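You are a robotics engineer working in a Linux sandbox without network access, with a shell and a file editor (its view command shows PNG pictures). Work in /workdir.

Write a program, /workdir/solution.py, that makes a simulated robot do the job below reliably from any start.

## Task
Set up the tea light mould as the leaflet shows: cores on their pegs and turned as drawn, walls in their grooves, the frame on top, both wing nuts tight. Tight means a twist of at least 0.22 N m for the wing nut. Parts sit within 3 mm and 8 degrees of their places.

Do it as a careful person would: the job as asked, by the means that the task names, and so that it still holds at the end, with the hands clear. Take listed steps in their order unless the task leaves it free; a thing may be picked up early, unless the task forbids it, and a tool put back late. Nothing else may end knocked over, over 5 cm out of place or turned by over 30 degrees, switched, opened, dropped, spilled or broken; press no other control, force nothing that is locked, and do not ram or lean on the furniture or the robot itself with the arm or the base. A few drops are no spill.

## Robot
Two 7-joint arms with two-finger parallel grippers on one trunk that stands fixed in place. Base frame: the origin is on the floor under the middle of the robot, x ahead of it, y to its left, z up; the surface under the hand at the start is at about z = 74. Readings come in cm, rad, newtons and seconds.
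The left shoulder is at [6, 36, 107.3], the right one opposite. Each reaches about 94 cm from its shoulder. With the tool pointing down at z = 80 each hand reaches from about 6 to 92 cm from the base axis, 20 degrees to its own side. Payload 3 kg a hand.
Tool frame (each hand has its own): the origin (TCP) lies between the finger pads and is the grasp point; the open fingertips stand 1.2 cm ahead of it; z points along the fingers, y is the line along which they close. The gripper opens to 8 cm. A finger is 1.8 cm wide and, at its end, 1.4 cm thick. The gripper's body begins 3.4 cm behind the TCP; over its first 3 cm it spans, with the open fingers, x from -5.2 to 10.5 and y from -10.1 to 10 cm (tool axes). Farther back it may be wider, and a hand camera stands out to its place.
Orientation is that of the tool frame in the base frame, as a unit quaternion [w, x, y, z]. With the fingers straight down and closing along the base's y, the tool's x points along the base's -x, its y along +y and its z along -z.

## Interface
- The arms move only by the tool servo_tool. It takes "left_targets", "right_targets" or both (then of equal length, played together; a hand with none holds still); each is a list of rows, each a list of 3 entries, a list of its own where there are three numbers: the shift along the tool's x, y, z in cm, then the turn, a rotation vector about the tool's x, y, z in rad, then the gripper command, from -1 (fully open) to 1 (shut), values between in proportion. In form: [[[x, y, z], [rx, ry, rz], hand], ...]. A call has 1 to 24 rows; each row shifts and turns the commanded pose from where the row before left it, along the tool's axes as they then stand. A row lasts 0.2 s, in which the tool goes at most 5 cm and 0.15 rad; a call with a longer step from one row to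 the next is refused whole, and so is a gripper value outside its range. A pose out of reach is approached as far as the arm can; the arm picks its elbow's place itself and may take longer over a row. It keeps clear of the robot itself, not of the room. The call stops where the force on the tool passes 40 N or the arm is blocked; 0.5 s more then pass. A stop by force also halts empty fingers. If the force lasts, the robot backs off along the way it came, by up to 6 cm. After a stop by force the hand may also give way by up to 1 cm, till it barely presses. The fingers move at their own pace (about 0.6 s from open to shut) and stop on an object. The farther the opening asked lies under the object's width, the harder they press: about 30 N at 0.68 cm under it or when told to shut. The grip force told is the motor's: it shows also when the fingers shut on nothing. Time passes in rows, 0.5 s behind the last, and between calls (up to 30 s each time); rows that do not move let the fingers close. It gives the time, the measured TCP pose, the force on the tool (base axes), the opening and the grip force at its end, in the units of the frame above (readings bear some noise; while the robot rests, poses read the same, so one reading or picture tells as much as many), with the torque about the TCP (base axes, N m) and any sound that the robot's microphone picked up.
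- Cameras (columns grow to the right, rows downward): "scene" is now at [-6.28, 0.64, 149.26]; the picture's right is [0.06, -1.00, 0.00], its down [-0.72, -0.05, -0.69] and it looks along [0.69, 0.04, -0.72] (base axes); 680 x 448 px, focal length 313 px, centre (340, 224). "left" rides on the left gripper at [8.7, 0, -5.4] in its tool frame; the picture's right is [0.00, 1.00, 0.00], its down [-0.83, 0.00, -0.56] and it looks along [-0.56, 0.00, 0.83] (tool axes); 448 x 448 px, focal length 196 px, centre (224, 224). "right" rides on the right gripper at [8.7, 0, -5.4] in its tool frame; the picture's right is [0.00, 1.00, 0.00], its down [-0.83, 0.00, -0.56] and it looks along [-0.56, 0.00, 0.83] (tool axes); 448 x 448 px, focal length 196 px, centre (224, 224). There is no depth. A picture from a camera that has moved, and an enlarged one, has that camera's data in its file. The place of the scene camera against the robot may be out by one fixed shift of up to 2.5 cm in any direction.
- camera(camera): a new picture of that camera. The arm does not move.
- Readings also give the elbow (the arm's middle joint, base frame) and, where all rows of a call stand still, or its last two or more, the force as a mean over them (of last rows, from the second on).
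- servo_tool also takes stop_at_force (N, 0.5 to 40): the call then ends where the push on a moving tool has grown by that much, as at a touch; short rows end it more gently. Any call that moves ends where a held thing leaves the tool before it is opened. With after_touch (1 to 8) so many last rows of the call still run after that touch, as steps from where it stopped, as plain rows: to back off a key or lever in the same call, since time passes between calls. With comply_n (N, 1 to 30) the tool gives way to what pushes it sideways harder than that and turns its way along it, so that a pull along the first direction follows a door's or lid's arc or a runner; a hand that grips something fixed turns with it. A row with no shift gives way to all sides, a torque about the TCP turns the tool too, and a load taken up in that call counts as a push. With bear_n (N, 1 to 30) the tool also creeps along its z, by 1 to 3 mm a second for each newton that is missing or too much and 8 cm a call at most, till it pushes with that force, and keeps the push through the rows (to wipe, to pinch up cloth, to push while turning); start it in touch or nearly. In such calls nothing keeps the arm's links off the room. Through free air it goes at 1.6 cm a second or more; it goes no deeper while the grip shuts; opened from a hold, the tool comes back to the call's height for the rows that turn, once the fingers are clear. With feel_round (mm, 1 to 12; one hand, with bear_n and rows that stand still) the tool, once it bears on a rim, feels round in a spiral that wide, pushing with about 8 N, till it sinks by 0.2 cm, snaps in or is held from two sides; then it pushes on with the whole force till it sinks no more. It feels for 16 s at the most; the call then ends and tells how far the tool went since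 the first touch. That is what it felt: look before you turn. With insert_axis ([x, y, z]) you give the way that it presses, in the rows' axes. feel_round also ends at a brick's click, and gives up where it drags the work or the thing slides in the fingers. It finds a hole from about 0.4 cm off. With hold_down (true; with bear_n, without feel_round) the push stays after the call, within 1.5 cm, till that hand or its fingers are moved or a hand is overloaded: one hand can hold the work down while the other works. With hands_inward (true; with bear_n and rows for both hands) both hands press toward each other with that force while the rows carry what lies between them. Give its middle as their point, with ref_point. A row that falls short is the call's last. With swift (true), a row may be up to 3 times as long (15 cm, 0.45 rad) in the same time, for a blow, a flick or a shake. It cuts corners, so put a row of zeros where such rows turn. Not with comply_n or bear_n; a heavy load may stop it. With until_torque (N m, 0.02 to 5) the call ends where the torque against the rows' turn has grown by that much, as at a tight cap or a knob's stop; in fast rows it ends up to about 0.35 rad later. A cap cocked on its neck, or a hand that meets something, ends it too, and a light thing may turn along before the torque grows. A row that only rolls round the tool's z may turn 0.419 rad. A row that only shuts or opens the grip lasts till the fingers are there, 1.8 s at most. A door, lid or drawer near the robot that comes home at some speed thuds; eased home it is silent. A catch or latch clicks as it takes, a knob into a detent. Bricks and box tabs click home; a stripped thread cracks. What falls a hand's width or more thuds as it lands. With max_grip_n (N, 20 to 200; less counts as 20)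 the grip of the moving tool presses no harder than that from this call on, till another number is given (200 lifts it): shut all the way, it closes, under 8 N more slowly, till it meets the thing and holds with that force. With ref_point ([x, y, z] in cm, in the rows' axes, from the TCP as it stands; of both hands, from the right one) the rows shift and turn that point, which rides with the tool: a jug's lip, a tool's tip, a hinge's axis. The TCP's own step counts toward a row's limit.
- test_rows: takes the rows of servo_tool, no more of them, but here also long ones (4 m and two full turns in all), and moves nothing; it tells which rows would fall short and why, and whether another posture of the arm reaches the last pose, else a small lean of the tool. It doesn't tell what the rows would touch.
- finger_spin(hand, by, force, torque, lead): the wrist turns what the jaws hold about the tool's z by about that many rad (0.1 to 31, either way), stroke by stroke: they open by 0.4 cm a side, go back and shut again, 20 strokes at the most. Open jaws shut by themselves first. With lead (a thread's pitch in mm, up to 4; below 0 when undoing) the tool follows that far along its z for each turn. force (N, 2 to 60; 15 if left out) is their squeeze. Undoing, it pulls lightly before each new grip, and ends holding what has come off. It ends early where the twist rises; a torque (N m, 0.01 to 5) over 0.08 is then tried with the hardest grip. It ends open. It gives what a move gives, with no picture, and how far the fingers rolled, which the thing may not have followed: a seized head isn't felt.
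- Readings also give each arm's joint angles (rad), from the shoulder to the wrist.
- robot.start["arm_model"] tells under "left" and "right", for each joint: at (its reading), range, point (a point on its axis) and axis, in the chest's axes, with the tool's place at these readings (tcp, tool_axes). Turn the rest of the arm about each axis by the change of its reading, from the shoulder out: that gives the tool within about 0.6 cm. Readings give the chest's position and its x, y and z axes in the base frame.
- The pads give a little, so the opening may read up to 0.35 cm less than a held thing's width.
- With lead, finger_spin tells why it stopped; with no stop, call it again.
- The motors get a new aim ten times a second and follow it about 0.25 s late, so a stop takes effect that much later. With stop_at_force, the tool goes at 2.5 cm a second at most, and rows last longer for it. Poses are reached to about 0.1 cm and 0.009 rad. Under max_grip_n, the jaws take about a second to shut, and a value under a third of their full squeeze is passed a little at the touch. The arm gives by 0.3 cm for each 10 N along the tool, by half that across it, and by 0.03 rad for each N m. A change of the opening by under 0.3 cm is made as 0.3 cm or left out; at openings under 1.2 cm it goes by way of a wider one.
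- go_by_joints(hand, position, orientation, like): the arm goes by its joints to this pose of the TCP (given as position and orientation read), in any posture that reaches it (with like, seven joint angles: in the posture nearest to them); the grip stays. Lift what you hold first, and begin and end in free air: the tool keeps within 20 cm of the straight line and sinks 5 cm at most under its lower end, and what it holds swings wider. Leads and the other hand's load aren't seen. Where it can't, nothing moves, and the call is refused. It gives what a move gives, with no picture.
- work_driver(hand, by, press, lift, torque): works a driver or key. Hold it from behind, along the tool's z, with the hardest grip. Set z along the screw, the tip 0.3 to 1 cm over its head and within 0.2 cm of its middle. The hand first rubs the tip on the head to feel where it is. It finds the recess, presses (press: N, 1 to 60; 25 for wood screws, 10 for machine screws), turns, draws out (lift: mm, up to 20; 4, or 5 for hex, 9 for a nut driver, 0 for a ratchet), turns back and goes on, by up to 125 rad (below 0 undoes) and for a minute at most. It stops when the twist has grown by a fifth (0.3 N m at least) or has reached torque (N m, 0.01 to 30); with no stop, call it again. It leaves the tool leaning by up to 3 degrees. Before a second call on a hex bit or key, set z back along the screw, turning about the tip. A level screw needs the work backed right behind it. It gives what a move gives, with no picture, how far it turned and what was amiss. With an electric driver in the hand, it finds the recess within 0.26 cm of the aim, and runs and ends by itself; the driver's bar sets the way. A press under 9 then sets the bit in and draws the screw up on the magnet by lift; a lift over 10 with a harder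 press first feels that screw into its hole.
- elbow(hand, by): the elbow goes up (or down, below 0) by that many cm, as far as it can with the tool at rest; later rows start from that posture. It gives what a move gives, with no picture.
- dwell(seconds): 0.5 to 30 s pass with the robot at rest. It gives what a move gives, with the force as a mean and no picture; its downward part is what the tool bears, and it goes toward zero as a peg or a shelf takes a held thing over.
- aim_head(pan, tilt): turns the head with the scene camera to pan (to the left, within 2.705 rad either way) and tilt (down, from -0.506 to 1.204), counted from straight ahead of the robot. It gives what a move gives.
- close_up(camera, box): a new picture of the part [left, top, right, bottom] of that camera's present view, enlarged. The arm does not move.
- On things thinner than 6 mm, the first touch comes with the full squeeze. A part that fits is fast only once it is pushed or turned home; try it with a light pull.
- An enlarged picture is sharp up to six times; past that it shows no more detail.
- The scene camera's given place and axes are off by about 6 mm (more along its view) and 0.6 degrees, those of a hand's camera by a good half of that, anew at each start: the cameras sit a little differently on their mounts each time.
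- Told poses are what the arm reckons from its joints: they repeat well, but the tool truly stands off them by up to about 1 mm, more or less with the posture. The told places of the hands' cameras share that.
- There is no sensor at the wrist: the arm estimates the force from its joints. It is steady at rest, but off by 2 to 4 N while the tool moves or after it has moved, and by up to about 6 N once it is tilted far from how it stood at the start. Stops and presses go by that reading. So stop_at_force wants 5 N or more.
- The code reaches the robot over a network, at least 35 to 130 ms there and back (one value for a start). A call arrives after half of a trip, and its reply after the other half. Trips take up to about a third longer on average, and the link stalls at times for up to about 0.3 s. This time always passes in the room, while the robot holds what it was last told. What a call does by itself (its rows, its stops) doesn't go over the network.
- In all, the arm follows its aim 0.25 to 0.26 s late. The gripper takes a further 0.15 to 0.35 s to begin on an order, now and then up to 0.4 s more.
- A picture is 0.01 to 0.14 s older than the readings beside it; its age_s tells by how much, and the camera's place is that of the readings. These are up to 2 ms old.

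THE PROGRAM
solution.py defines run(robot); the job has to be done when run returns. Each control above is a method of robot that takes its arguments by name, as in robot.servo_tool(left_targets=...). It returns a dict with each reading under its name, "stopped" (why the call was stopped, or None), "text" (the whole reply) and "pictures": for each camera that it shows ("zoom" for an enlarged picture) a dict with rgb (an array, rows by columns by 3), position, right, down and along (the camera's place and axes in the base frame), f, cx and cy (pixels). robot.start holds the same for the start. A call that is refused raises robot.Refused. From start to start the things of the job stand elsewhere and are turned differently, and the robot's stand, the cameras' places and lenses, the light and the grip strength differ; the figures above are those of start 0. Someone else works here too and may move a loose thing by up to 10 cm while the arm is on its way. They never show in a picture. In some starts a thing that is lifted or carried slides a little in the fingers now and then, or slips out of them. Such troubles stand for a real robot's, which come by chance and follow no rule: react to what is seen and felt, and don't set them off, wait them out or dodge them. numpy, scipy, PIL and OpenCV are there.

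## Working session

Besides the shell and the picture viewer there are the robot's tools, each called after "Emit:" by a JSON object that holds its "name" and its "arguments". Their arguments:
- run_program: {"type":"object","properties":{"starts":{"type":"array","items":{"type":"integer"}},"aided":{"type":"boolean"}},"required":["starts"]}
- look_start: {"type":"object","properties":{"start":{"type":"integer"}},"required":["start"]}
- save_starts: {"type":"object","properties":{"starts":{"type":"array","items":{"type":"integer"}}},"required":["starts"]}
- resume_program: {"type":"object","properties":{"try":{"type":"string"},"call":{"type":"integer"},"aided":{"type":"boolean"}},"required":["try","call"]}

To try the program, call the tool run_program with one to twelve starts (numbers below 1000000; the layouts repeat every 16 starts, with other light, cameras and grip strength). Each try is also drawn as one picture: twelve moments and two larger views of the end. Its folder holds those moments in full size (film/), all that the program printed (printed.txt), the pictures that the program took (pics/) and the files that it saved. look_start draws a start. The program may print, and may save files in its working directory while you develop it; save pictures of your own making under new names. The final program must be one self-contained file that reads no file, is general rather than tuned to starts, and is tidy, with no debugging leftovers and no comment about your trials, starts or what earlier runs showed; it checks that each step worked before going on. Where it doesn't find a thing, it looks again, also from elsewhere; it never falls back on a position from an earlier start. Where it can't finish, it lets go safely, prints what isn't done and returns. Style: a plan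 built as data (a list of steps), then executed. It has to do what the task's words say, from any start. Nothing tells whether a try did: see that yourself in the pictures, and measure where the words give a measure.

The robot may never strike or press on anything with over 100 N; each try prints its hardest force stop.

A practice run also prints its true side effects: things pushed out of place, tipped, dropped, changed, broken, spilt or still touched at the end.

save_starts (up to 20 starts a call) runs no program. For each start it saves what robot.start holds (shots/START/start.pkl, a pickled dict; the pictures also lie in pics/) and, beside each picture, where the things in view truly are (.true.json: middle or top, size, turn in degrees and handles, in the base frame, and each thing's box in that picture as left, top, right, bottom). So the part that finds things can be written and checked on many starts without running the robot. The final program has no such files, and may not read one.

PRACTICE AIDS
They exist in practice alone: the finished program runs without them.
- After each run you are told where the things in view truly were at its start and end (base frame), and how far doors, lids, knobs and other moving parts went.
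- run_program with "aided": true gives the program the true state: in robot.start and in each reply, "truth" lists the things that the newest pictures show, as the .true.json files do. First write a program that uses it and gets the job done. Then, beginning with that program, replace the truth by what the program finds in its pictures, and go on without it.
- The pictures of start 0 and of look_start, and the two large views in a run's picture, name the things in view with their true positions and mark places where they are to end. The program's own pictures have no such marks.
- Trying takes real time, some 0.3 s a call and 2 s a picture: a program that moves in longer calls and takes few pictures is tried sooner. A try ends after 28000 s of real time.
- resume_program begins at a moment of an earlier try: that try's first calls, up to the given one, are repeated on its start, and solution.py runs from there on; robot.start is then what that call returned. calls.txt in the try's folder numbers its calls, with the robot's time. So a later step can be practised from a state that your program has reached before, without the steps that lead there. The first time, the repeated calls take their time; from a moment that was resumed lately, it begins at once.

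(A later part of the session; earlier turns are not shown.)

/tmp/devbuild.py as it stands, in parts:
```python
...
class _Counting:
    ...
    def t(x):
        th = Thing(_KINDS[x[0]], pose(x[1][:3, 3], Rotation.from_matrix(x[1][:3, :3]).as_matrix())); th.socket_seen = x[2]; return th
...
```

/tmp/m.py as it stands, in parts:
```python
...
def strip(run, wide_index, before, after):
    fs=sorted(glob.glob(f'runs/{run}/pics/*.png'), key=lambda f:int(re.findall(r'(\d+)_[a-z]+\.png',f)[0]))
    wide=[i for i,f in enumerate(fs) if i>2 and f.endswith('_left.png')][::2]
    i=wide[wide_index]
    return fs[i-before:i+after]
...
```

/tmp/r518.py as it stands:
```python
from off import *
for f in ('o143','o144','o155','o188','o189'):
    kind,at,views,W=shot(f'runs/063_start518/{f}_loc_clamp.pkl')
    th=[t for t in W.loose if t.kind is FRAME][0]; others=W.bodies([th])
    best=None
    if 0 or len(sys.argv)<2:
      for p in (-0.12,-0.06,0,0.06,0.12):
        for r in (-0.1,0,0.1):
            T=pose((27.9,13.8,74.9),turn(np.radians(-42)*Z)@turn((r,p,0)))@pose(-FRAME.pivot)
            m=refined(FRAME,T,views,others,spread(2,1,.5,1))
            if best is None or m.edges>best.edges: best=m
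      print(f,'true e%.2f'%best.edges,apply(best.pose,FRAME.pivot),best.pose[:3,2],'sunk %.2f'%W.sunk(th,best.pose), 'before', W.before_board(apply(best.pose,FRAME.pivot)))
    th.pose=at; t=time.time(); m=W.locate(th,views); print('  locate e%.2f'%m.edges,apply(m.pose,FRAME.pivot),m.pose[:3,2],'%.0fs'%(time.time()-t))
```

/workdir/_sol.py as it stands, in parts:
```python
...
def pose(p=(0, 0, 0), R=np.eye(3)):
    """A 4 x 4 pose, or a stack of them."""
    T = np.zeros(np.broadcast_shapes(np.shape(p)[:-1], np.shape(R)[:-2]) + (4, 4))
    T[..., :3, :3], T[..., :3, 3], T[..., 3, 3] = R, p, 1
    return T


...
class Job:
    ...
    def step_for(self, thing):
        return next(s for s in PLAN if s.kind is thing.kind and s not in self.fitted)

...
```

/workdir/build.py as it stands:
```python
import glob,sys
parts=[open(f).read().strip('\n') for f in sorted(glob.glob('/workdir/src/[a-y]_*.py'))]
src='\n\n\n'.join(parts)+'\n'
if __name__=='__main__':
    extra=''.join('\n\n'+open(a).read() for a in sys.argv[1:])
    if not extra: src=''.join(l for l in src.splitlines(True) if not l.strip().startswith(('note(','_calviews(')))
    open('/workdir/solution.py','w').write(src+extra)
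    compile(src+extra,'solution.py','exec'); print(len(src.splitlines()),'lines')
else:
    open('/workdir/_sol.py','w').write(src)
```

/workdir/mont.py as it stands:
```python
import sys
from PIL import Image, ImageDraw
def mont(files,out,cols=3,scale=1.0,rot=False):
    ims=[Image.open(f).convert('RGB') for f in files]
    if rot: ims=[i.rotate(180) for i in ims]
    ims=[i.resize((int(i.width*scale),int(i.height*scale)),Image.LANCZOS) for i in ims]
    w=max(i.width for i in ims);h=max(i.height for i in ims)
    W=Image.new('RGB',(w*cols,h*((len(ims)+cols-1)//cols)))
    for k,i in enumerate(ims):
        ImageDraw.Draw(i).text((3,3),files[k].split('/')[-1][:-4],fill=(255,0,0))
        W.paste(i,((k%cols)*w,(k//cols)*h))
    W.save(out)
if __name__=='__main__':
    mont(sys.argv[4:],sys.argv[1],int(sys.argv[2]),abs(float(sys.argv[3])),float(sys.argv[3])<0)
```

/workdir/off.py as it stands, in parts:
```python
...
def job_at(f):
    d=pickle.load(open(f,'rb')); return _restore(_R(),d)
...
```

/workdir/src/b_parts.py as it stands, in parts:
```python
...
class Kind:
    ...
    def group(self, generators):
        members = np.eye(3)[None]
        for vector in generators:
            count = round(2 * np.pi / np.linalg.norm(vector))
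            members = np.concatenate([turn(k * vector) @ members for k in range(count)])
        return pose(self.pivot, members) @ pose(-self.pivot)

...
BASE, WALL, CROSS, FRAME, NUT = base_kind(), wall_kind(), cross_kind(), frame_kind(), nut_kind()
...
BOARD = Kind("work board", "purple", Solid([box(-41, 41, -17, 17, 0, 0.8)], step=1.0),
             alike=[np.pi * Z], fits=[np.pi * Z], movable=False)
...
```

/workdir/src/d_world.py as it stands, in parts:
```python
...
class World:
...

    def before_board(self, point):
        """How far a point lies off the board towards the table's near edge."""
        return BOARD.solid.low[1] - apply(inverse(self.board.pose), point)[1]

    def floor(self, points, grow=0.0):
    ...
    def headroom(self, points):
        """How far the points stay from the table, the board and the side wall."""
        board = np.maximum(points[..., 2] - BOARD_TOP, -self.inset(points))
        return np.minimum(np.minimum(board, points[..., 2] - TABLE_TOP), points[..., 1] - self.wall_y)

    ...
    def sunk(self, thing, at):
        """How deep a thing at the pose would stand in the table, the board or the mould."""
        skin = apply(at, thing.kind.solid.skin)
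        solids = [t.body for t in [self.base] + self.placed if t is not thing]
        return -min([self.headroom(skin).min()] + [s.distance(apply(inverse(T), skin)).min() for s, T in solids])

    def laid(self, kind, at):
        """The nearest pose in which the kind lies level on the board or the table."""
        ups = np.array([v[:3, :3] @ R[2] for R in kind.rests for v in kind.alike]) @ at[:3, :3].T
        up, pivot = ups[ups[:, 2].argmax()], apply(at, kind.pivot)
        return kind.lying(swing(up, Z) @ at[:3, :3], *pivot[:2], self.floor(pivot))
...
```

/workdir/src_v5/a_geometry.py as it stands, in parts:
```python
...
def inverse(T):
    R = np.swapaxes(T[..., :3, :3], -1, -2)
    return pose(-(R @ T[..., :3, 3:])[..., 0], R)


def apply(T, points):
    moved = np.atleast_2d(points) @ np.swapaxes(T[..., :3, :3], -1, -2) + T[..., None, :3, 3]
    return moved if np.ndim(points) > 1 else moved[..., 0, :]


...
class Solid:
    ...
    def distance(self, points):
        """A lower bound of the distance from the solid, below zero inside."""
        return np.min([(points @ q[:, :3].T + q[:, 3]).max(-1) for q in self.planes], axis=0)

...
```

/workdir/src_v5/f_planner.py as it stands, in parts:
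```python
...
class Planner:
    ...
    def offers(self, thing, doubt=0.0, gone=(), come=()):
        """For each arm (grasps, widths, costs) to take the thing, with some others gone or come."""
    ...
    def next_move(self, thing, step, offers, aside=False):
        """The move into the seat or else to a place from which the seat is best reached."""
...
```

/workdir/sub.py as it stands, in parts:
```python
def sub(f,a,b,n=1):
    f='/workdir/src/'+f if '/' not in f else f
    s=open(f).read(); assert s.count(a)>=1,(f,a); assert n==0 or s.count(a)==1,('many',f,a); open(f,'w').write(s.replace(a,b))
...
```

```bash
cd /workdir && cat > /tmp/e.py <<'EOF'
from sub import sub
sub('d_world.py', '''    def before_board(self, point):
        """How far a point lies off the board towards the table's near edge."""
        return BOARD.solid.low[1] - apply(inverse(self.board.pose), point)[1]
''', '''    def before_board(self, points):
        """How far the points lie off the board towards the table's near edge."""
        return BOARD.solid.low[1] - apply(inverse(self.board.pose), points)[..., 1]
''')
sub('d_world.py', '''        """How deep a thing at the pose would stand in the table, the board or the mould."""
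        skin = apply(at, thing.kind.solid.skin)
        solids = [t.body for t in [self.base] + self.placed if t is not thing]
        return -min([self.headroom(skin).min()] + [s.distance(apply(inverse(T), skin)).min() for s, T in solids])
''', '''        """How deep a thing at the pose would stand in the table, the board or the mould.

        An end that hangs over the table's near edge may dip, as long as the thing's middle does not.
        """
        skin = apply(at, thing.kind.solid.skin)
        borne = np.vstack([skin[self.before_board(skin) < TABLE_RIM], apply(at, thing.kind.pivot)])
        solids = [t.body for t in [self.base] + self.placed if t is not thing]
        return -min([self.headroom(borne).min()] + [s.distance(apply(inverse(T), skin)).min() for s, T in solids])
''')
EOF
PYTHONPATH=.:$PYTHONPATH python3 /tmp/e.py; grep -n "TABLE_TOP" src/b_parts.py src/a_geometry.py; sed -n 1,12p src/d_world.py; grep -n -A16 "^def frame_kind" src/b_parts.py; cat mkcp.py; grep -n "STEP" runs/063_start518/log.txt | grep -i frame | head -3
```

```text
src/b_parts.py:31:TABLE_TOP, BOARD_TOP = 74.0, 74.8
# ---------------------------------------------------------------- what stands where

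ON_BOARD = spread(1, 0.01, 0.002, 0.3)


class World:
    """The board, the leaflet, the side wall, the mould's base and the parts, as last seen."""

    def __init__(self):
        self.board = self.leaflet = self.base = None
        self.wall_y = -np.inf
        self.loose, self.placed, self.not_found = [], [], []
200:def frame_kind():
201-    end = rounded(0, 10.5, -3.68, 3.68, 0.3)
202-    end = np.vstack([end[end[:, 0] > 1], [(8.52, 3.68), (8.52, -3.68)]])
203-    pieces = mirrored([box(-10, 10, 2.51, 3.68, 0, 1)], Y)
204-    pieces += mirrored([prism(end, 0, 1), prism(rounded(8.7, 13.2, -1.65, 1.65, 0.3), 0, 1)], X)
205-    holes = [(prism(circle(0.43, 12, x), z), n) for x in (-STUD_X, STUD_X) for z, n in ((0, -Z), (1, Z))]
206-    holds = []
207-    for x, side in itertools.product((0, -3, 3, -6, 6), (0, -1, 1)):
208-        width, cost = (1.2, 1.0) if side else (7.4, 0.0)
209-        holds += grasps(Y, (x, 3.1 * side, 0.5), width, (0.5, 1), (-0.3,), cost=cost + 0.4 * abs(x))
210-    flips = [np.pi * Z, np.pi * X]
211-    return Kind("clamp frame", "grey", Solid(pieces, holes, bevel=0.05), holds, flips, flips)
212-
213-
214-def nut_kind():
215-    wing = [(0.7, 0.22), (1.2, 0.4), (1.89, 1.29), (1.83, 1.88), (1.4, 2.05), (0.92, 1.78), (0.58, 1)]
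216-    wing = np.array([(x, y, z) for x, z in wing for y in (-0.18, 0.18)])
import sys, pickle
out = {}
for spec in sys.argv[1:]:
    run, n = spec.split(':')
    d = pickle.load(open(f'runs/{run}/cp{n}.pkl', 'rb'))
    for p in d['start']['pictures'].values():
        p['rgb'] = p['rgb'][::4, ::4].copy()
    out[tuple(round(v) for v in d['readings']['left_position'] + d['readings']['right_position']) + (d['readings']['time'],)] = pickle.dumps(d)
    print(run, n, d['readings']['time'])
open('dev_cp.py', 'w').write('CPS = %r\n' % out)
264:1682 STEP frame on top cp 912
285:1833 STEP frame on top cp 980
302:1913 STEP frame on top cp 1016
```

```bash
cd /workdir && sed -i 's/^TABLE_TOP, BOARD_TOP = 74.0, 74.8$/TABLE_TOP, BOARD_TOP, TABLE_RIM = 74.0, 74.8, 5.0/' src/b_parts.py && python3 build.py dev.py dev_run.py >/dev/null; cp final_v5.py solution.py; PYTHONPATH=.:$PYTHONPATH python3 /tmp/r518.py x 2>&1 | cut -c1-200 | tail -6
```

```text
  locate e0.88 [27.88 13.87 74.9 ] [-0.13 -0.    0.99] 5s
  locate e0.87 [27.86 13.9  74.91] [-0.13 -0.    0.99] 4s
  locate e0.80 [27.96 13.86 74.82] [-0.1   0.01  0.99] 1s
  locate e0.89 [27.88 13.87 74.92] [ 0.13  0.   -0.99] 4s
  locate e0.87 [27.88 13.87 74.9 ] [-0.13 -0.    0.99] 5s
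```

```bash
cd /workdir && python3 mkcp.py 063_start518:912 && python3 build.py dev.py dev_cp.py dev_run.py
```

```text
063_start518 912 1451.9
2667 lines
```

Emit:
{"name": "resume_program", "arguments": {"try": "063_start518", "call": 912}}

```text
start 518: the program ran to its end; ended at 2046 s after 367 calls; force stops 0; side effects: none; picture: runs/064_start518/film.png
truly, at the start (base frame, cm): mould base middle [48.3, 3.3, 78.8], turned -89.0 degrees; star core middle [63.9, 1.6, 76.1], turned -6.0 degrees; heart core middle [57.8, 25.8, 76.1], turned -61.0 degrees; hexagon core middle [27.3, -6.9, 75.3], turned 85.0 degrees; grooved wall middle [49.8, 34.9, 77.0], turned 1.0 degrees; grooved wall middle [55.9, -27.1, 77.0], turned 172.0 degrees; cross wall middle [46.4, 40.5, 76.8], turned 109.0 degrees; cross wall middle [34.7, 38.1, 76.8], turned -48.0 degrees; cross wall middle [38.4, -31.2, 76.8], turned -69.0 degrees; cross wall middle [28.8, -14.2, 74.5], turned 6.0 degrees; clamp frame middle [36.5, 3.1, 75.3], turned -89.0 degrees; wing nut middle [61.1, 19.6, 75.5], turned -102.0 degrees; wing nut middle [59.8, 10.7, 75.5], turned 125.0 degrees; work board middle [48.3, 3.3, 74.4], turned -89.0 degrees; mould leaflet middle [78.9, 1.9, 87.3], turned -90.0 degrees
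truly, at the end (base frame, cm): mould base middle [48.3, 3.2, 78.8], turned -90.0 degrees; star core middle [48.5, 9.3, 77.7], turned -90.0 degrees; heart core middle [48.4, 3.2, 77.7], turned -90.0 degrees; hexagon core middle [48.3, -2.8, 77.7], turned 90.0 degrees; grooved wall middle [45.2, 3.3, 78.1], turned -90.0 degrees; grooved wall middle [51.4, 3.2, 78.1], turned 90.0 degrees; cross wall middle [48.4, 6.2, 78.4], turned -90.0 degrees; cross wall middle [48.4, 12.3, 78.4], turned 90.0 degrees; cross wall middle [48.3, 0.2, 78.4], turned -91.0 degrees; cross wall middle [48.3, -5.8, 78.4], turned 89.0 degrees; clamp frame middle [48.4, 3.2, 80.9], turned 90.0 degrees; wing nut middle [48.4, 15.1, 82.4], turned 59.0 degrees; wing nut middle [48.3, -8.7, 82.4], turned -126.0 degrees
The mould is set up.
```

```bash
cd /workdir && cp final_v5.py solution.py; d=$(ls -d runs/*_start518 | tail -1); echo $d; head -24 $d/log.txt | cut -c1-160
```

```text
runs/064_start518
1021 STEP frame on top cp 912
1032     o001_loc_clamp e0.92 c0.67 [27.87 13.89 74.89] moved [-0.16  0.26  0.29] up [-0.1  -0.09  0.99] off level 2.00
1032   move clamp frame left cost 5.2 w7.40 tilt 8>0 home grasp [-6.   0.   1.3]
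1048     o002_tr_clamp e0.93 c0.66 [-0.03 -0.02 -0.  ] [-0.   0.   0.1]
1051   gap 7.39 25.1 [0.7, -1.2, 0.3]
1053   slant 3.5987527601289067 []
1055     o003_tr_clamp e0.89 c0.73 [-0.01 -0.02 -0.01] [-0.   0.1 -0.1]
1055   move clamp frame left cost 1.3 w7.39 tilt 8>0 home grasp [-5.99 -0.03  1.31]
1066     o004_tr_clamp e0.89 c0.65 [ 0.02 -0.1  -0.03] [0.1 0.2 0.1]
1066     o005_tr_mould e0.88 c0.68 [-0.02  0.02  0.01] [-0.  0. -0.]
1070     o006_tr_clamp e0.90 c0.64 [ 0.01 -0.02  0.03] [ 0.1 -0.1 -0. ]
1070     o007_tr_mould e0.86 c0.49 [-0.01 -0.01  0.01] [-0.  0.  0.]
1078 insert 0 0 left -0.02 [0.3, -0.1, 3.2]
1088     o008_tr_mould e0.84 c0.62 [-0.03 -0.04 -0.01] [ 0.1 -0.  -0. ]
1088     o009_tr_clamp e0.93 c0.92 [ 0.01 -0.02 -0.04] [-0.1 -0.1 -0.2]
1088   check frame on top e0.93 [ 0.01 -0.02 -0.04] 0.08  
1088 STEP first wing nut on its stud cp 962
1096     o010_loc_wing e0.76 c0.73 [61.16 19.32 75.54] moved [-0.16 -0.32 -0.02] up [ 0.26 -0.97 -0.  ] off level 0.01
1104     o011_loc_wing e0.80 c0.69 [59.71 10.9  75.53] moved [-0.21  0.16  0.03] up [-0.26  0.97 -0.  ] off level 0.02
1112     o012_loc_wing e0.83 c0.65 [61.19 19.31 75.53] moved [ 0.03 -0.01 -0.  ] up [ 0.26 -0.97 -0.  ] off level 0.02
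1113   move wing nut left cost 18.9 w3.68 tilt 29>29 [57.63 27.45 75.2 ] grasp [ 0.22 -0.81  1.23]
1122   gbj left [ 0.01  0.53  0.13  2.12 -1.82  0.01 -1.43] [ 0.01  0.53  0.13  2.12 -1.82  0.01 -1.44] [ 0.07  0.53  0.1   2.15 -1.54 -0.03 -1.68]
1123   gbj left [ 0.01  0.53  0.13  2.12 -1.82  0.01 -1.44] [-0.37  0.59  0.53  2.16 -1.8   0.2  -1.59] [ 0.12  0.52  0.07  2.19 -1.27 -0.06 -1.92]
1125   gbj left [-0.37  0.59  0.53  2.16 -1.8   0.2  -1.59] [ 0.55  0.54 -0.38  2.34 -0.68 -0.26 -2.38] [ 0.18  0.52  0.04  2.23 -0.99 -0.1  -2.16]
```

```bash
cd /workdir && awk '$1>=1225 && $1<=1790' runs/063_start522/log.txt | grep -v "mould\|check" | cut -c1-150 | head -40; grep -m3 parts runs/063_start522/log.txt | grep -o "wing.*"
```

```text
1225     o134_loc_wing e0.85 c0.62 [ 57.97 -24.16  75.46] moved [-0.1  -0.01  0.03] up [ 0.   -1.   -0.03] off level 0.12
1226   move wing nut right cost 35.5 w1.76 tilt 1>0 [55.27 -2.78 75.55] grasp [-0.   -0.75  0.88]
1229     o135_tr_wing e0.83 c0.69 [ 0.02 -0.05 -0.  ] [-0.  -0.  -0.1]
1240   gap 1.63 33.4 [-0.8, 0.9, 4.3]
1242   slant -15.404962761179931 []
1245     o136_tr_wing e0.86 c0.54 [-0.03 -0.02  0.09] [ 0.2 -0.4  0.1]
1245   move wing nut right cost 27.0 w1.63 tilt 1>0 [55.07  0.21 75.55] grasp [-0.04 -0.66  0.89]
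1255     o137_tr_wing e0.86 c0.54 [-0.06 -0.06  0.02] [0.1 0.5 0.2]
1268 STEP second wing nut on its stud cp 775
1279     o138_loc_wing e0.16 c0.00 [51.74 -3.91 76.01] moved [-3.33 -3.1   0.47] up [ 0.32 -0.07  0.95] off level 0.93
1279 TROUBLE the wing nut is not where it was @ bring examine call 782
1308 parts wing(63.1,13.4)
1334     o140_loc_wing e0.42 c0.64 [62.19 10.76 77.86] moved [-0.91 -2.61  2.04] up [ 0.77  0.08 -0.64] off level 3.92
1348     o141_loc_wing e0.18 c0.00 [62.15 10.93 77.35] moved [-0.04  0.17 -0.51] up [ 0.71  0.41 -0.58] off level 3.76
1348 TROUBLE the wing nut is not where it was @ catch_up inspect examine call 816
1380 parts wing(58.1,26.0)
1404     o143_loc_wing e0.40 c0.49 [58.51 28.94 78.23] moved [0.42 2.92 2.41] up [ 0.57  0.04 -0.82] off level 3.71
1423     o144_loc_wing e0.34 c0.96 [59.24 28.38 78.29] moved [ 0.73 -0.56  0.06] up [ 0.76 -0.12 -0.64] off level 4.37
1423 TROUBLE the wing nut is not where it was @ catch_up inspect examine call 852
1459 parts wing(63.3,14.8)
1486     o146_loc_wing e0.47 c0.80 [62.81 15.22 76.43] moved [-0.45  0.43 -0.15] up [ 0.   -0.22  0.98] off level 0.81
1503     o147_loc_wing e0.36 c0.60 [64.05 16.14 80.79] moved [1.24 0.92 4.36] up [ 0.13 -0.45 -0.89] off level 5.67
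1503 TROUBLE the wing nut is not where it was @ catch_up inspect examine call 888
1545 parts wing(65.1,9.1)
1569     o149_loc_wing e0.30 c0.98 [64.69  7.66 77.31] moved [-0.43 -1.4   1.48] up [-0.56 -0.55 -0.62] off level 3.35
1569 TROUBLE the wing nut is not where it was @ catch_up inspect examine call 918
1600 parts wing(65.7,8.8)
1623     o151_loc_wing e0.35 c0.76 [64.84  7.22 76.81] moved [-0.86 -1.6   0.99] up [ 0.22 -0.94 -0.26] off level 1.65
1623 TROUBLE the wing nut is not where it was @ catch_up inspect examine call 944
1646   SOUND heard: thud
1658 parts wing(63.1,15.0)
1675     o153_loc_wing e0.42 c0.90 [61.93 12.91 79.44] moved [-1.2  -2.05  2.86] up [ 0.73  0.14 -0.67] off level 5.45
1685     o154_loc_wing e0.43 c0.96 [61.44 15.46 78.31] moved [-0.5   2.55 -1.12] up [ 0.15 -0.05  0.99] off level 2.83
1685 TROUBLE the wing nut is not where it was @ catch_up inspect examine call 980
1708 parts wing(52.1,-9.1)
1724 STEP second wing nut on its stud cp 1005
1736     o157_loc_wing e0.71 c0.55 [52.05 -9.01 75.46] moved [-0.02  0.04 -0.04] up [ 0.04  0.9  -0.44] off level 0.15
1738   move wing nut left cost 28.7 w3.68 tilt 34>52 [51.5   7.46 75.21] grasp [0.04 0.98 0.91]
1748     o158_tr_wing e0.83 c0.65 [-0.09 -0.1  -0.  ] [ 0.   0.1 -2.1]
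1752   gap 3.66 32.4 [2.2, 0.3, -2.4]
wing(58.4,-24.2) wing(42.4,43.2)
wing(57.9,-24.2) wing(42.0,43.6)
wing(63.1,13.4)
```

```bash
cd /workdir && python3 - <<'EOF'
import glob,os,json,sys
from mont import mont
fs=sorted(glob.glob('runs/063_start522/pics/*.png'),key=lambda f:int(os.path.basename(f).split('_')[0]))
r=[i for i,f in enumerate(fs) if 'right' in f and i>20]
i=r[0]
sel=fs[i-8:i-2]+[fs[r[0]],fs[r[2]],fs[r[10]],fs[r[11]]]
print([os.path.basename(f) for f in sel])
mont(sel,'/tmp/m.png',5,0.6)
EOF
```

```text
['808_zoom.png', '812_zoom.png', '819_zoom.png', '823_zoom.png', '831_zoom.png', '835_zoom.png', '849_right.png', '884_right.png', '1017_right.png', '1020_right.png']
```

View /tmp/m.png

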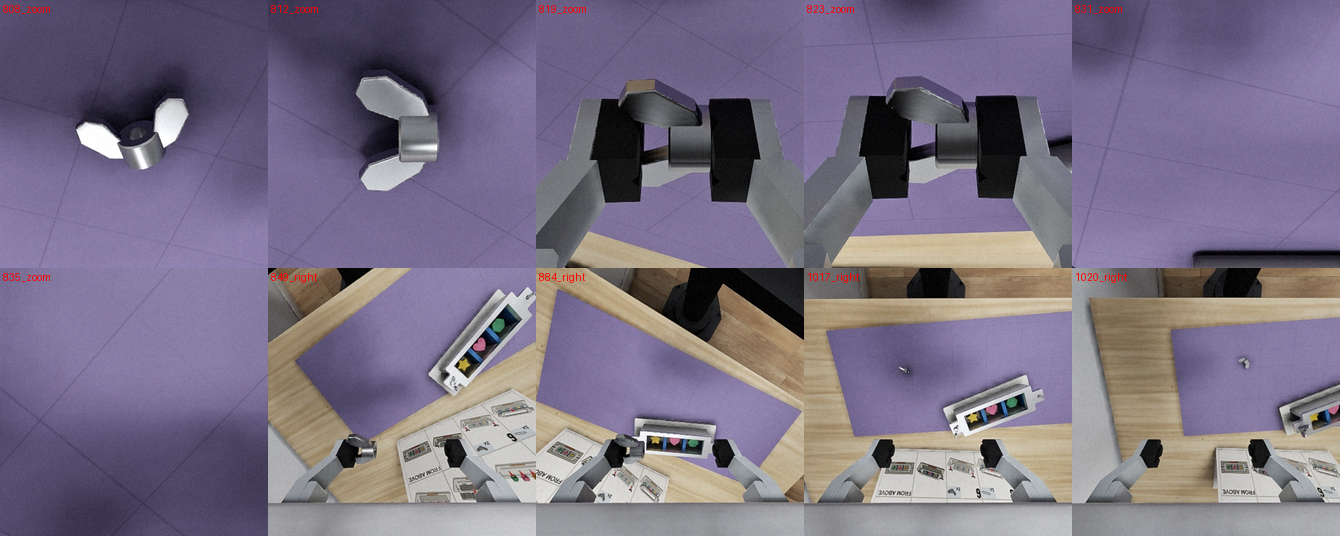

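```bash
cd /workdir; sed -n '/^def nut_kind/,/^BASE, /p' src/b_parts.py | head -24; sed -n '/^def grasps/,/^$/p' src/b_parts.py;  grep -h -o -E "move wing nut (left|right) cost [0-9.]+ w[0-9.]+" runs/0[3-6]*/log.txt | awk '{print $NF}' | sort | uniq -c | sort -rn | head -12; grep -c -E "move wing nut.* w1\.76" runs/0[4-6]*/log.txt | grep -v ":0"
```

```text
def nut_kind():
    wing = [(0.7, 0.22), (1.2, 0.4), (1.89, 1.29), (1.83, 1.88), (1.4, 2.05), (0.92, 1.78), (0.58, 1)]
    wing = np.array([(x, y, z) for x, z in wing for y in (-0.18, 0.18)])
    hub = prism(circle(0.755, 24), 0, 1) @ turn(np.pi / 24 * Z)
    bore = [(prism(circle(0.34, 16), z), n) for z, n in ((0, -Z), (1, Z))]
    solid = Solid([hub] + mirrored([wing], X), bore, bevel=0.04, step=0.1)
    holds = grasps(X, (0, 0, 1.55), 3.72, (0.25, 0.18), (-0.45, -0.2, 0.1), (0, 0.4))
    holds += grasps(Z, (0, 0, 0.88), 1.76, (0.45, 0.3), (-0.3, -0.1, 0.1), cost=6)
    for side in (-1, 1):
        holds += grasps(Y, (1.5 * side, 0, 1.5), 0.36, (0.4, 0.3), (-0.5, -0.2), (0, 0.4), cost=7)
        holds += grasps(unit((0, 0.48 * side, 0.88)), (0, -0.29 * side, 0.88), 1.98, (0.2, 0.2), (-0.66,), cost=9)
    kind = Kind("wing nut", "grey", solid, holds, [np.pi * Z], [np.pi * Z], shiny=True)
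    kind.set_downs = kind.set_downs[:1]
    return kind


def tip_pinches(at):
    """Grasps on the wing tips of a lying nut, with the fingers just off its floor.

    The first finger to touch may roll the nut, so the pads also cover a tip that has sunk.
    """
    tips = apply(at, np.array([(-1.89, 0, 1.33), (1.89, 0, 1.33)]))
    floor, axis = apply(at, NUT.solid.corners)[:, 2].min(), unit(at[:3, 0] * (1, 1, 0))
    tips = np.vstack([tips, np.minimum(tips, (np.inf, np.inf, floor + 0.4))])
def grasps(axis, centre, width, patch, depths, slides=(0,), cost=0.0):
    """(tool pose, width, cost) for each way to close along the axis on two opposite patches.

    167 w3.72
    160 w3.68
     82 w3.67
     45 w3.69
     34 w1.76
     31 w3.70
     30 w3.66
     15 w3.71
     14 w3.65
      9 w3.60
      8 w3.59
      8 w3.57
runs/040_start46/log.txt:2
runs/041_start222/log.txt:1
runs/041_start223/log.txt:1
runs/043_start316/log.txt:3
runs/043_start319/log.txt:3
runs/051_start514/log.txt:1
runs/054_start624/log.txt:1
runs/057_start657/log.txt:1
runs/057_start658/log.txt:3
runs/057_start674/log.txt:1
runs/063_start522/log.txt:1
runs/063_start705/log.txt:2
```

```bash
cd /workdir && sed -n '/    def offers/,/    def for_takeover/p' src/f_planner.py | head -120
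```

```text
    def offers(self, thing, doubt=0.0, gone=(), come=()):
        """For each arm (grasps, widths, costs) to take the thing, with some others gone or come."""
        kind, offers = thing.kind, {}
        holds = list(zip(kind.grasps, kind.widths, kind.costs))
        if kind is NUT and thing.pose[2, 2] < 0.7:
            holds += tip_pinches(thing.pose)
        grasps, widths, costs = (np.array(v) for v in zip(*holds))
        for arm in self.arms:
            points = np.vstack([self.obstacles(arm, [thing, *gone])] + [t.skin for t in come])
            cost = costs + self.ease(arm, thing.pose @ grasps, widths + PICK_SLACK, points)
            offers[arm] = grasps, widths, cost + doubt * CHANCE.random(len(cost))
        return offers

    def releases(self, arm, thing, poses, grasps, gaps, most_tilt=1.0):
        """The ease of each grasp (columns) at each pose of the thing (rows)."""
        tools = (poses[:, None] @ grasps).reshape(-1, 4, 4)
        cost = self.ease(arm, tools, np.tile(gaps, len(poses)), self.obstacles(arm, [thing]), most_tilt)
        return cost.reshape(len(poses), len(grasps))

    def seatings(self, arm, thing, step, grasps, widths):
        """For each grasp the least cost of letting the thing go in its seat, and its pose then."""
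        seat = self.world.seat(step)
        poses = np.array([shifted(seat @ T, short * Z) for T in step.turns for short in step.shortfalls])
        cost = self.releases(arm, thing, poses, grasps, widths + RELEASE_SLACK, step.most_tilt)
        tools = poses[:, None] @ grasps
        cost += 3 * tilt(tools) + 3 * np.tile(step.shortfalls, len(step.turns))[:, None]
        cost += 12 * (widths > step.best_width)
        cost[np.linalg.norm((tools - seat)[..., :2, 3], axis=-1) > step.most_offset] = np.inf
        return cost.min(0), poses[cost.argmin(0)]

    def free_spots(self, thing, count):
        """Places on the board with room about them, not far out of the thing's way."""
        world, size = self.world, thing.kind.solid.radius
        spots = apply(world.board.pose, lattice(39, 15, 0, step=3))
        room = cKDTree(world.points([thing])[:, :2]).query(spots[:, :2])[0]
        detour = sum(np.linalg.norm(spots - t.middle, axis=1) for t in (thing, world.base))
        score = np.minimum(room, size + 9) + 3 * np.minimum(world.inset(spots), 6) - 0.08 * detour
        chosen = []
        for _ in range(count):
            chosen.append(spots[score.argmax()])
            score[np.linalg.norm(spots - chosen[-1], axis=1) < 10] = -np.inf
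        return chosen

    def above_floor(self, at, grasps, gaps):
        """How freely each grasp stays off the board with the thing at the pose: 0 to 1, or less."""
        tools = at @ grasps
        fingers = [apply(T, FINGER.corners)[..., 2].min(-1) for T in finger_poses(tools, gaps)]
        palm = apply(tools, PALM.corners)[..., 2].min(-1)
        room = np.minimum((np.min(fingers, axis=0) - BOARD_TOP - 0.08) / 0.4, (palm - BOARD_TOP - 0.25) / 1.2)
        return np.where(tilt(tools) < 1, np.minimum(room, 1), -1)

    def leans(self, kind, at, grasps, gaps, angles):
        """For each grasp the first lean about its jaws that keeps the hand off the board, and its cost.

        A lean is a pose in the axes of the thing at rest, from which it falls back when let go.
        """
        pivot, jaws = apply(at, kind.pivot), (at @ grasps)[:, :3, 1]
        leans, costs = np.tile(np.eye(4), (len(grasps), 1, 1)), np.full(len(grasps), np.inf)
        for angle in angles:
            near, far = (kind.lying(turn(a * jaws) @ at[:3, :3], *pivot[:2], BOARD_TOP) for a in (angle, 2 * angle))
            rise = apply(near, kind.pivot)[:, 2]
            k = (rise < np.minimum(apply(far, kind.pivot)[:, 2] + 0.01, pivot[2] + 0.8)) & np.isinf(costs)
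            k &= self.above_floor(near, grasps, gaps) > 0
            leans[k], costs[k] = inverse(at) @ near[k], 12 * abs(angle)
        return leans, costs

    def cheapest(self, thing, poses, offers, slack, angles=(0,)):
        """For each pose of the thing, all with the same side up, the cheapest offer that suits it."""
        moves = [Move() for _ in poses]
        for arm, (grasps, widths, costs) in offers.items():
            leans, price = self.leans(thing.kind, poses[0], grasps, widths + slack, angles)
            held, costs = leans @ grasps, costs + price
            tools, room = poses[0] @ held, self.above_floor(poses[0], held, widths + slack)
            order = np.argsort(costs + 2.5 * tilt(tools) + 2.5 * (1 - room) ** 2)
            order = order[np.isfinite(costs[order])]
            k = order[np.unique(tools[order, :3, 0].round(1), axis=0, return_index=True)[1]]
            k = order[np.isin(order, k)][:14]
            if len(k):
                cost = self.releases(arm, thing, poses, held[k], widths[k] + slack) + costs[k]
                moves = [min(move, Move(least, arm, grasps[j], widths[j], at @ leans[j]))
                         for move, least, j, at in zip(moves, cost.min(1), k[cost.argmin(1)], poses)]
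        return moves

    def rightings(self, thing, poses, offers):
        """Like cheapest, for a nut: let go near upright it drops onto its foot, else it comes nearer."""
        moves, slack = [Move() for _ in poses], RELEASE_SLACK
        pitches = headed(0.0, np.arange(-0.7, 1.12, 0.05))
        for arm, (grasps, widths, costs) in offers.items():
            ways = []
            for k in np.argsort(costs)[:min(80, np.isfinite(costs).sum())]:
                leaning = NUT.lying(pitches @ grasps[k, :3, :3].T, 0, 0, 0)
                tools = leaning @ grasps[k]
                fingers = apply(finger_poses(tools, widths[k] + slack)[0], FINGER.corners)[..., 2].min(-1)
                drop = np.maximum(0, 0.4 - np.minimum(apply(tools, PALM.corners)[..., 2].min(-1), fingers + 0.25))
                lean = np.arccos(np.clip(leaning[:, 2, 2], -1, 1))
                price = np.where((lean < 0.6) & (drop < 0.15), 10 * lean ** 2, 10 + 6 * lean) + 8 * drop
                for j in np.argsort(price + 2 * tilt(tools))[:3:2]:
                    ways.append((price[j] + costs[k], k, shifted(leaning[j], drop[j] * Z)))
            for price, k, leaning in sorted(ways, key=lambda way: way[0])[:12]:
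                cost = price + self.releases(arm, thing, poses @ leaning, grasps[[k]], widths[[k]] + slack, 1.15)
                moves = [min(move, Move(c, arm, grasps[k], widths[k], at @ leaning))
                         for move, c, at in zip(moves, cost[:, 0], poses)]
        return moves

    def stops(self, thing, spots, finishes):
        """For each side that may be up: poses on the spots, and what it costs to go on from there."""
        kind, world, stops = thing.kind, self.world, []
        for rest in kind.set_downs:
            turns = turn(np.outer(np.arange(12) * np.pi / 6, Z)) @ rest
            poses = np.vstack([kind.lying(turns, *spot[:2], BOARD_TOP) for spot in spots])
            inside = world.inset(apply(poses, kind.solid.corners)).min(-1) > 0.5
            poses = poses[inside & (kind.solid.room(poses, world.points([thing])) > 1.5)]
            if len(poses):
                cost = np.array([move.cost for move in self.cheapest(thing, poses, finishes, PICK_SLACK)])
                if np.isfinite(cost).any():
                    k = np.isfinite(cost)
                    stops.append((poses[k], cost[k] + REGRASP_COST + 2 * kind.upset(rest)))
        return stops

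    def leading_to(self, thing, stops):
```

```bash
cd /workdir && sed -n '/^def tip_pinches/,/^BASE, /p' src/b_parts.py | tail -12; sed -n '/    def leading_to/,/    def for_takeover/p' src/f_planner.py | head -50; cat > /tmp/rn.py <<'EOF'
from off import *
import re
def note(*a): pass
cases=[]
for f in sorted(glob.glob('runs/05[1-9]*/log.txt')+glob.glob('runs/06*/log.txt')):
    cp=None; seen=set()
    for l in open(f):
        m=re.search(r'STEP (.*) cp (\d+)',l)
        if m: cp=m.group(2)
        if re.search(r'move wing nut.* w1\.76',l) and cp not in seen:
            seen.add(cp); cases.append((os.path.dirname(f),cp,l.strip()))
base=NUT.costs.copy()
for d,cp,l in cases:
    try: job=job_at(f'{d}/cp{cp}.pkl')
    except Exception as e: print(d,cp,'no cp'); continue
    W,P=job.world,job.planner
    print(d[5:],cp,l[8:60])
    for nut in [t for t in W.loose if t.kind is NUT]:
        out=[]
        for extra in (0,30):
            NUT.costs=base+extra*np.isclose(NUT.widths,1.76)
            m=P.next_move(nut,job.step_for(nut),P.offers(nut))
            out.append('%.1f w%.2f'%(m.cost,m.width) if m else 'none')
        print('     ',nut.middle,nut.pose[:3,2],out)
EOF
PYTHONPATH=.:$PYTHONPATH timeout 550 python3 /tmp/rn.py 2>&1 | cut -c1-130 | tail -30
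```

```text
        R = turn(pitch * side) @ np.c_[np.cross(Z, side), side, -Z]
        height = floor + 0.1 - (FINGER.pieces[0] @ R[2]).min()
        spots = np.r_[tips.mean(0)[:2], height] + np.outer(np.linspace(-1, 1, 41), np.cross(Z, side))
        x, _, z = np.moveaxis((tips - spots[:, None]) @ R, -1, 0)
        aside = PAD_SIDE - np.abs(x).max(-1)
        hold = np.minimum(aside - 0.1, FINGER.high[2] - z.max(-1)) + 0.1 * aside
        if hold.max() > 0.05 and abs(at[2, 0]) < 0.35:
            found.append((inverse(at) @ pose(spots[hold.argmax()], R), 3.68, 5 * (0.45 - hold.max())))
    return found


BASE, WALL, CROSS, FRAME, NUT = base_kind(), wall_kind(), cross_kind(), frame_kind(), nut_kind()
    def leading_to(self, thing, stops):
        """For each arm and grasp, the cost of finishing by way of one of the stops."""
        kind, gaps = thing.kind, thing.kind.widths + RELEASE_SLACK
        totals = {arm: np.full(len(gaps), np.inf) for arm in self.arms}
        for poses, onward in stops:
            leans, price = self.leans(kind, poses[0], kind.grasps, gaps, LEANS)
            k = np.flatnonzero(np.isfinite(price))
            for arm, total in totals.items():
                some = CHANCE.permutation(len(poses))[:16]
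                cost = self.releases(arm, thing, poses[some], leans[k] @ kind.grasps[k], gaps[k])
                total[k] = np.minimum(total[k], price[k] + (cost + onward[some, None]).min(0))
        return {arm: (kind.grasps, kind.widths, total + kind.costs) for arm, total in totals.items()}

    def put_away(self, thing, offers):
        """The cheapest move that lowers the thing on a free spot with the tool upright, however it then lies."""
        kind, best = thing.kind, Move()
        for arm, (grasps, widths, costs) in offers.items():
            k = costs.argmin()
            turns = headed(np.arange(12) * np.pi / 6) @ grasps[k, :3, :3].T
            poses = np.vstack([kind.lying(turns, *spot[:2], BOARD_TOP) for spot in self.free_spots(thing, 8)])
            poses = shifted(poses, max(0, BOARD_TOP + 1.4 - (poses[0] @ grasps[k])[2, 3]) * Z)
            cost = costs[k] + self.releases(arm, thing, poses, grasps[[k]], widths[[k]] + RELEASE_SLACK)[:, 0]
            cost += 5 * (3 - kind.solid.room(poses, self.world.points([thing])))
            best = min(best, Move(cost.min(), arm, grasps[k], widths[k], poses[cost.argmin()]))
        return best

    def takeover(self, arm, thing, grasp, width):
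        """The best grasp by which the other hand can take a wall from this one and stand it up.

        The move's pose is where the two hands meet, each leaning away from the other.
        """
        taker, kind, best = self.other(arm), thing.kind, Move()
        turns = np.vstack([turn(np.outer(np.arange(8) * np.pi / 4, Z)) @ turn(roll * X)
                           for roll in np.radians((45, 135, 225, 315))])
        poses = np.vstack([pose((x, 0, 93), turns) @ pose(-kind.pivot) for x in (46, 54)])
        cost = self.releases(arm, thing, poses, grasp[None], [width + PICK_SLACK])[:, 0]
        upright = np.abs(kind.grasps[:, 2, 2]) > 0.99
        grasps, widths, costs = kind.grasps[upright], kind.widths[upright], kind.costs[upright]
        for k in np.argsort(cost)[:min(8, np.isfinite(cost).sum())]:
            tool = poses[k] @ grasp
            points = np.vstack([self.world.points([thing]), arm.skin(tool, arm.solve(tool[None])[0][0])])
            price = cost[k] + costs + self.ease(taker, poses[k] @ grasps, widths + 2 * PICK_SLACK, points)
            j = price.argmin()
            best = min(best, Move(price[j], taker, grasps[j], widths[j], poses[k]))
        return best

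    def for_takeover(self, thing, offers):
051_start514 1215 ove wing nut left cost 36.2 w1.76 tilt 2>0 [57.15 28
      [44.26 28.48 75.38] [-0.88 -0.47  0.03] ['none', 'none']
      [ 49.96 -41.82  74.65] [-0.62 -0.63 -0.48] ['none', 'none']
054_start624 844 ove wing nut right cost 35.6 w1.76 tilt 2>0 [57.56 -
      [57.66  8.31 75.45] [-0.6 -0.8  0. ] ['34.2 w1.76', '64.2 w1.76']
057_start657 887 ove wing nut left cost 34.9 w1.76 tilt 1>0 [51.28 37
      [49.23 50.07 75.52] [-0.51 -0.86 -0.  ] ['17.5 w3.72', '17.5 w3.72']
057_start658 694 ove wing nut left cost 35.7 w1.76 tilt 3>0 [54.42 28
      [44.54 25.08 75.5 ] [-0.91 -0.42 -0.  ] ['34.2 w1.76', '64.2 w1.76']
      [ 49.99 -41.71  74.75] [-0.6 -0.8  0. ] ['none', 'none']
057_start658 745 ove wing nut left cost 34.7 w1.76 tilt 1>0 [54.42 26
      [54.42 27.78 75.55] [ 0. -1. -0.] ['15.9 w3.68', '15.9 w3.68']
      [ 50.12 -41.83  74.55] [-0.62 -0.67 -0.41] ['none', 'none']
057_start658 777 ove wing nut left cost 34.8 w1.76 tilt 1>0 [54.42 26
      [54.42 27.78 75.55] [-0.01  1.   -0.  ] ['15.9 w3.68', '15.9 w3.68']
      [ 50.12 -41.83  74.55] [-0.62 -0.67 -0.41] ['none', 'none']
057_start674 860 ove wing nut left cost 34.0 w1.76 tilt 1>0 [54.35 28
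      [44.49 25.   75.52] [-0.91 -0.42 -0.  ] ['33.8 w1.76', '63.8 w1.76']
      [ 49.9  -42.02  74.75] [-0.71 -0.71 -0.  ] ['none', 'none']
063_start522 743 ove wing nut right cost 35.5 w1.76 tilt 1>0 [55.27 -
      [ 58.07 -24.15  75.42] [ 0.65 -0.76  0.01] ['36.1 w1.76', '66.1 w1.76']
063_start705 637 ove wing nut left cost 36.4 w1.76 tilt 1>0 [60.01 32
      [67.39  1.82 75.45] [0.96 0.27 0.  ] ['none', 'none']
      [49.   50.05 75.54] [-0.46 -0.89 -0.  ] ['16.2 w3.68', '16.2 w3.68']
063_start705 685 ove wing nut left cost 35.8 w1.76 tilt 1>0 [60.01 32
      [60.01 33.84 75.55] [0.05 1.   0.  ] ['15.2 w3.68', '15.2 w3.68']
      [49.08 49.97 75.54] [-0.51 -0.86 -0.  ] ['15.2 w3.72', '15.2 w3.72']
```

```bash
cd /workdir && md5sum solution.py final_v5.py && wc -l src/* && diff -r src src_v5
```

```text
58228fbc57040c4bd0d036a893ca0dab  solution.py
58228fbc57040c4bd0d036a893ca0dab  final_v5.py
   224 src/a_geometry.py
   257 src/b_parts.py
   420 src/c_vision.py
   231 src/d_world.py
   263 src/e_arm.py
   456 src/f_planner.py
   646 src/g_job.py
   157 src/y_plan.py
  2654 total
diff -r src/b_parts.py src_v5/b_parts.py
31c31
< TABLE_TOP, BOARD_TOP, TABLE_RIM = 74.0, 74.8, 5.0
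---
> TABLE_TOP, BOARD_TOP = 74.0, 74.8
33d32
< GROOVE_STEP = 6.0
diff -r src/c_vision.py src_v5/c_vision.py
398,407d397
< def slid(kind, match, views, others, weights):
<     """A long wall also fits fairly when it is off by one groove; the right pose explains the most."""
<     if kind is not WALL or match.edges > 0.84:
<         return match
<     shifts = [refined(kind, match.pose @ pose(x * X) @ side, views, others, weights, 0.25)
<               for x in (-GROOVE_STEP, GROOVE_STEP) for side in kind.variants]
<     best = max(shifts, key=lambda m: m.evidence)
<     return best if best.evidence > match.evidence and best.edges > match.edges + 0.03 else match
< 
< 
diff -r src/d_world.py src_v5/d_world.py
54,56c54,56
<     def before_board(self, points):
<         """How far the points lie off the board towards the table's near edge."""
<         return BOARD.solid.low[1] - apply(inverse(self.board.pose), points)[..., 1]
---
>     def before_board(self, point):
>         """How far a point lies off the board towards the table's near edge."""
>         return BOARD.solid.low[1] - apply(inverse(self.board.pose), point)[1]
188d187
<         match = slid(kind, match, views, others, free)
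210,213c209
<         """How deep a thing at the pose would stand in the table, the board or the mould.
< 
<         An end that hangs over the table's near edge may dip, as long as the thing's middle does not.
<         """
---
>         """How deep a thing at the pose would stand in the table, the board or the mould."""
215d210
<         borne = np.vstack([skin[self.before_board(skin) < TABLE_RIM], apply(at, thing.kind.pivot)])
217c212
<         return -min([self.headroom(borne).min()] + [s.distance(apply(inverse(T), skin)).min() for s, T in solids])
---
>         return -min([self.headroom(skin).min()] + [s.distance(apply(inverse(T), skin)).min() for s, T in solids])
```

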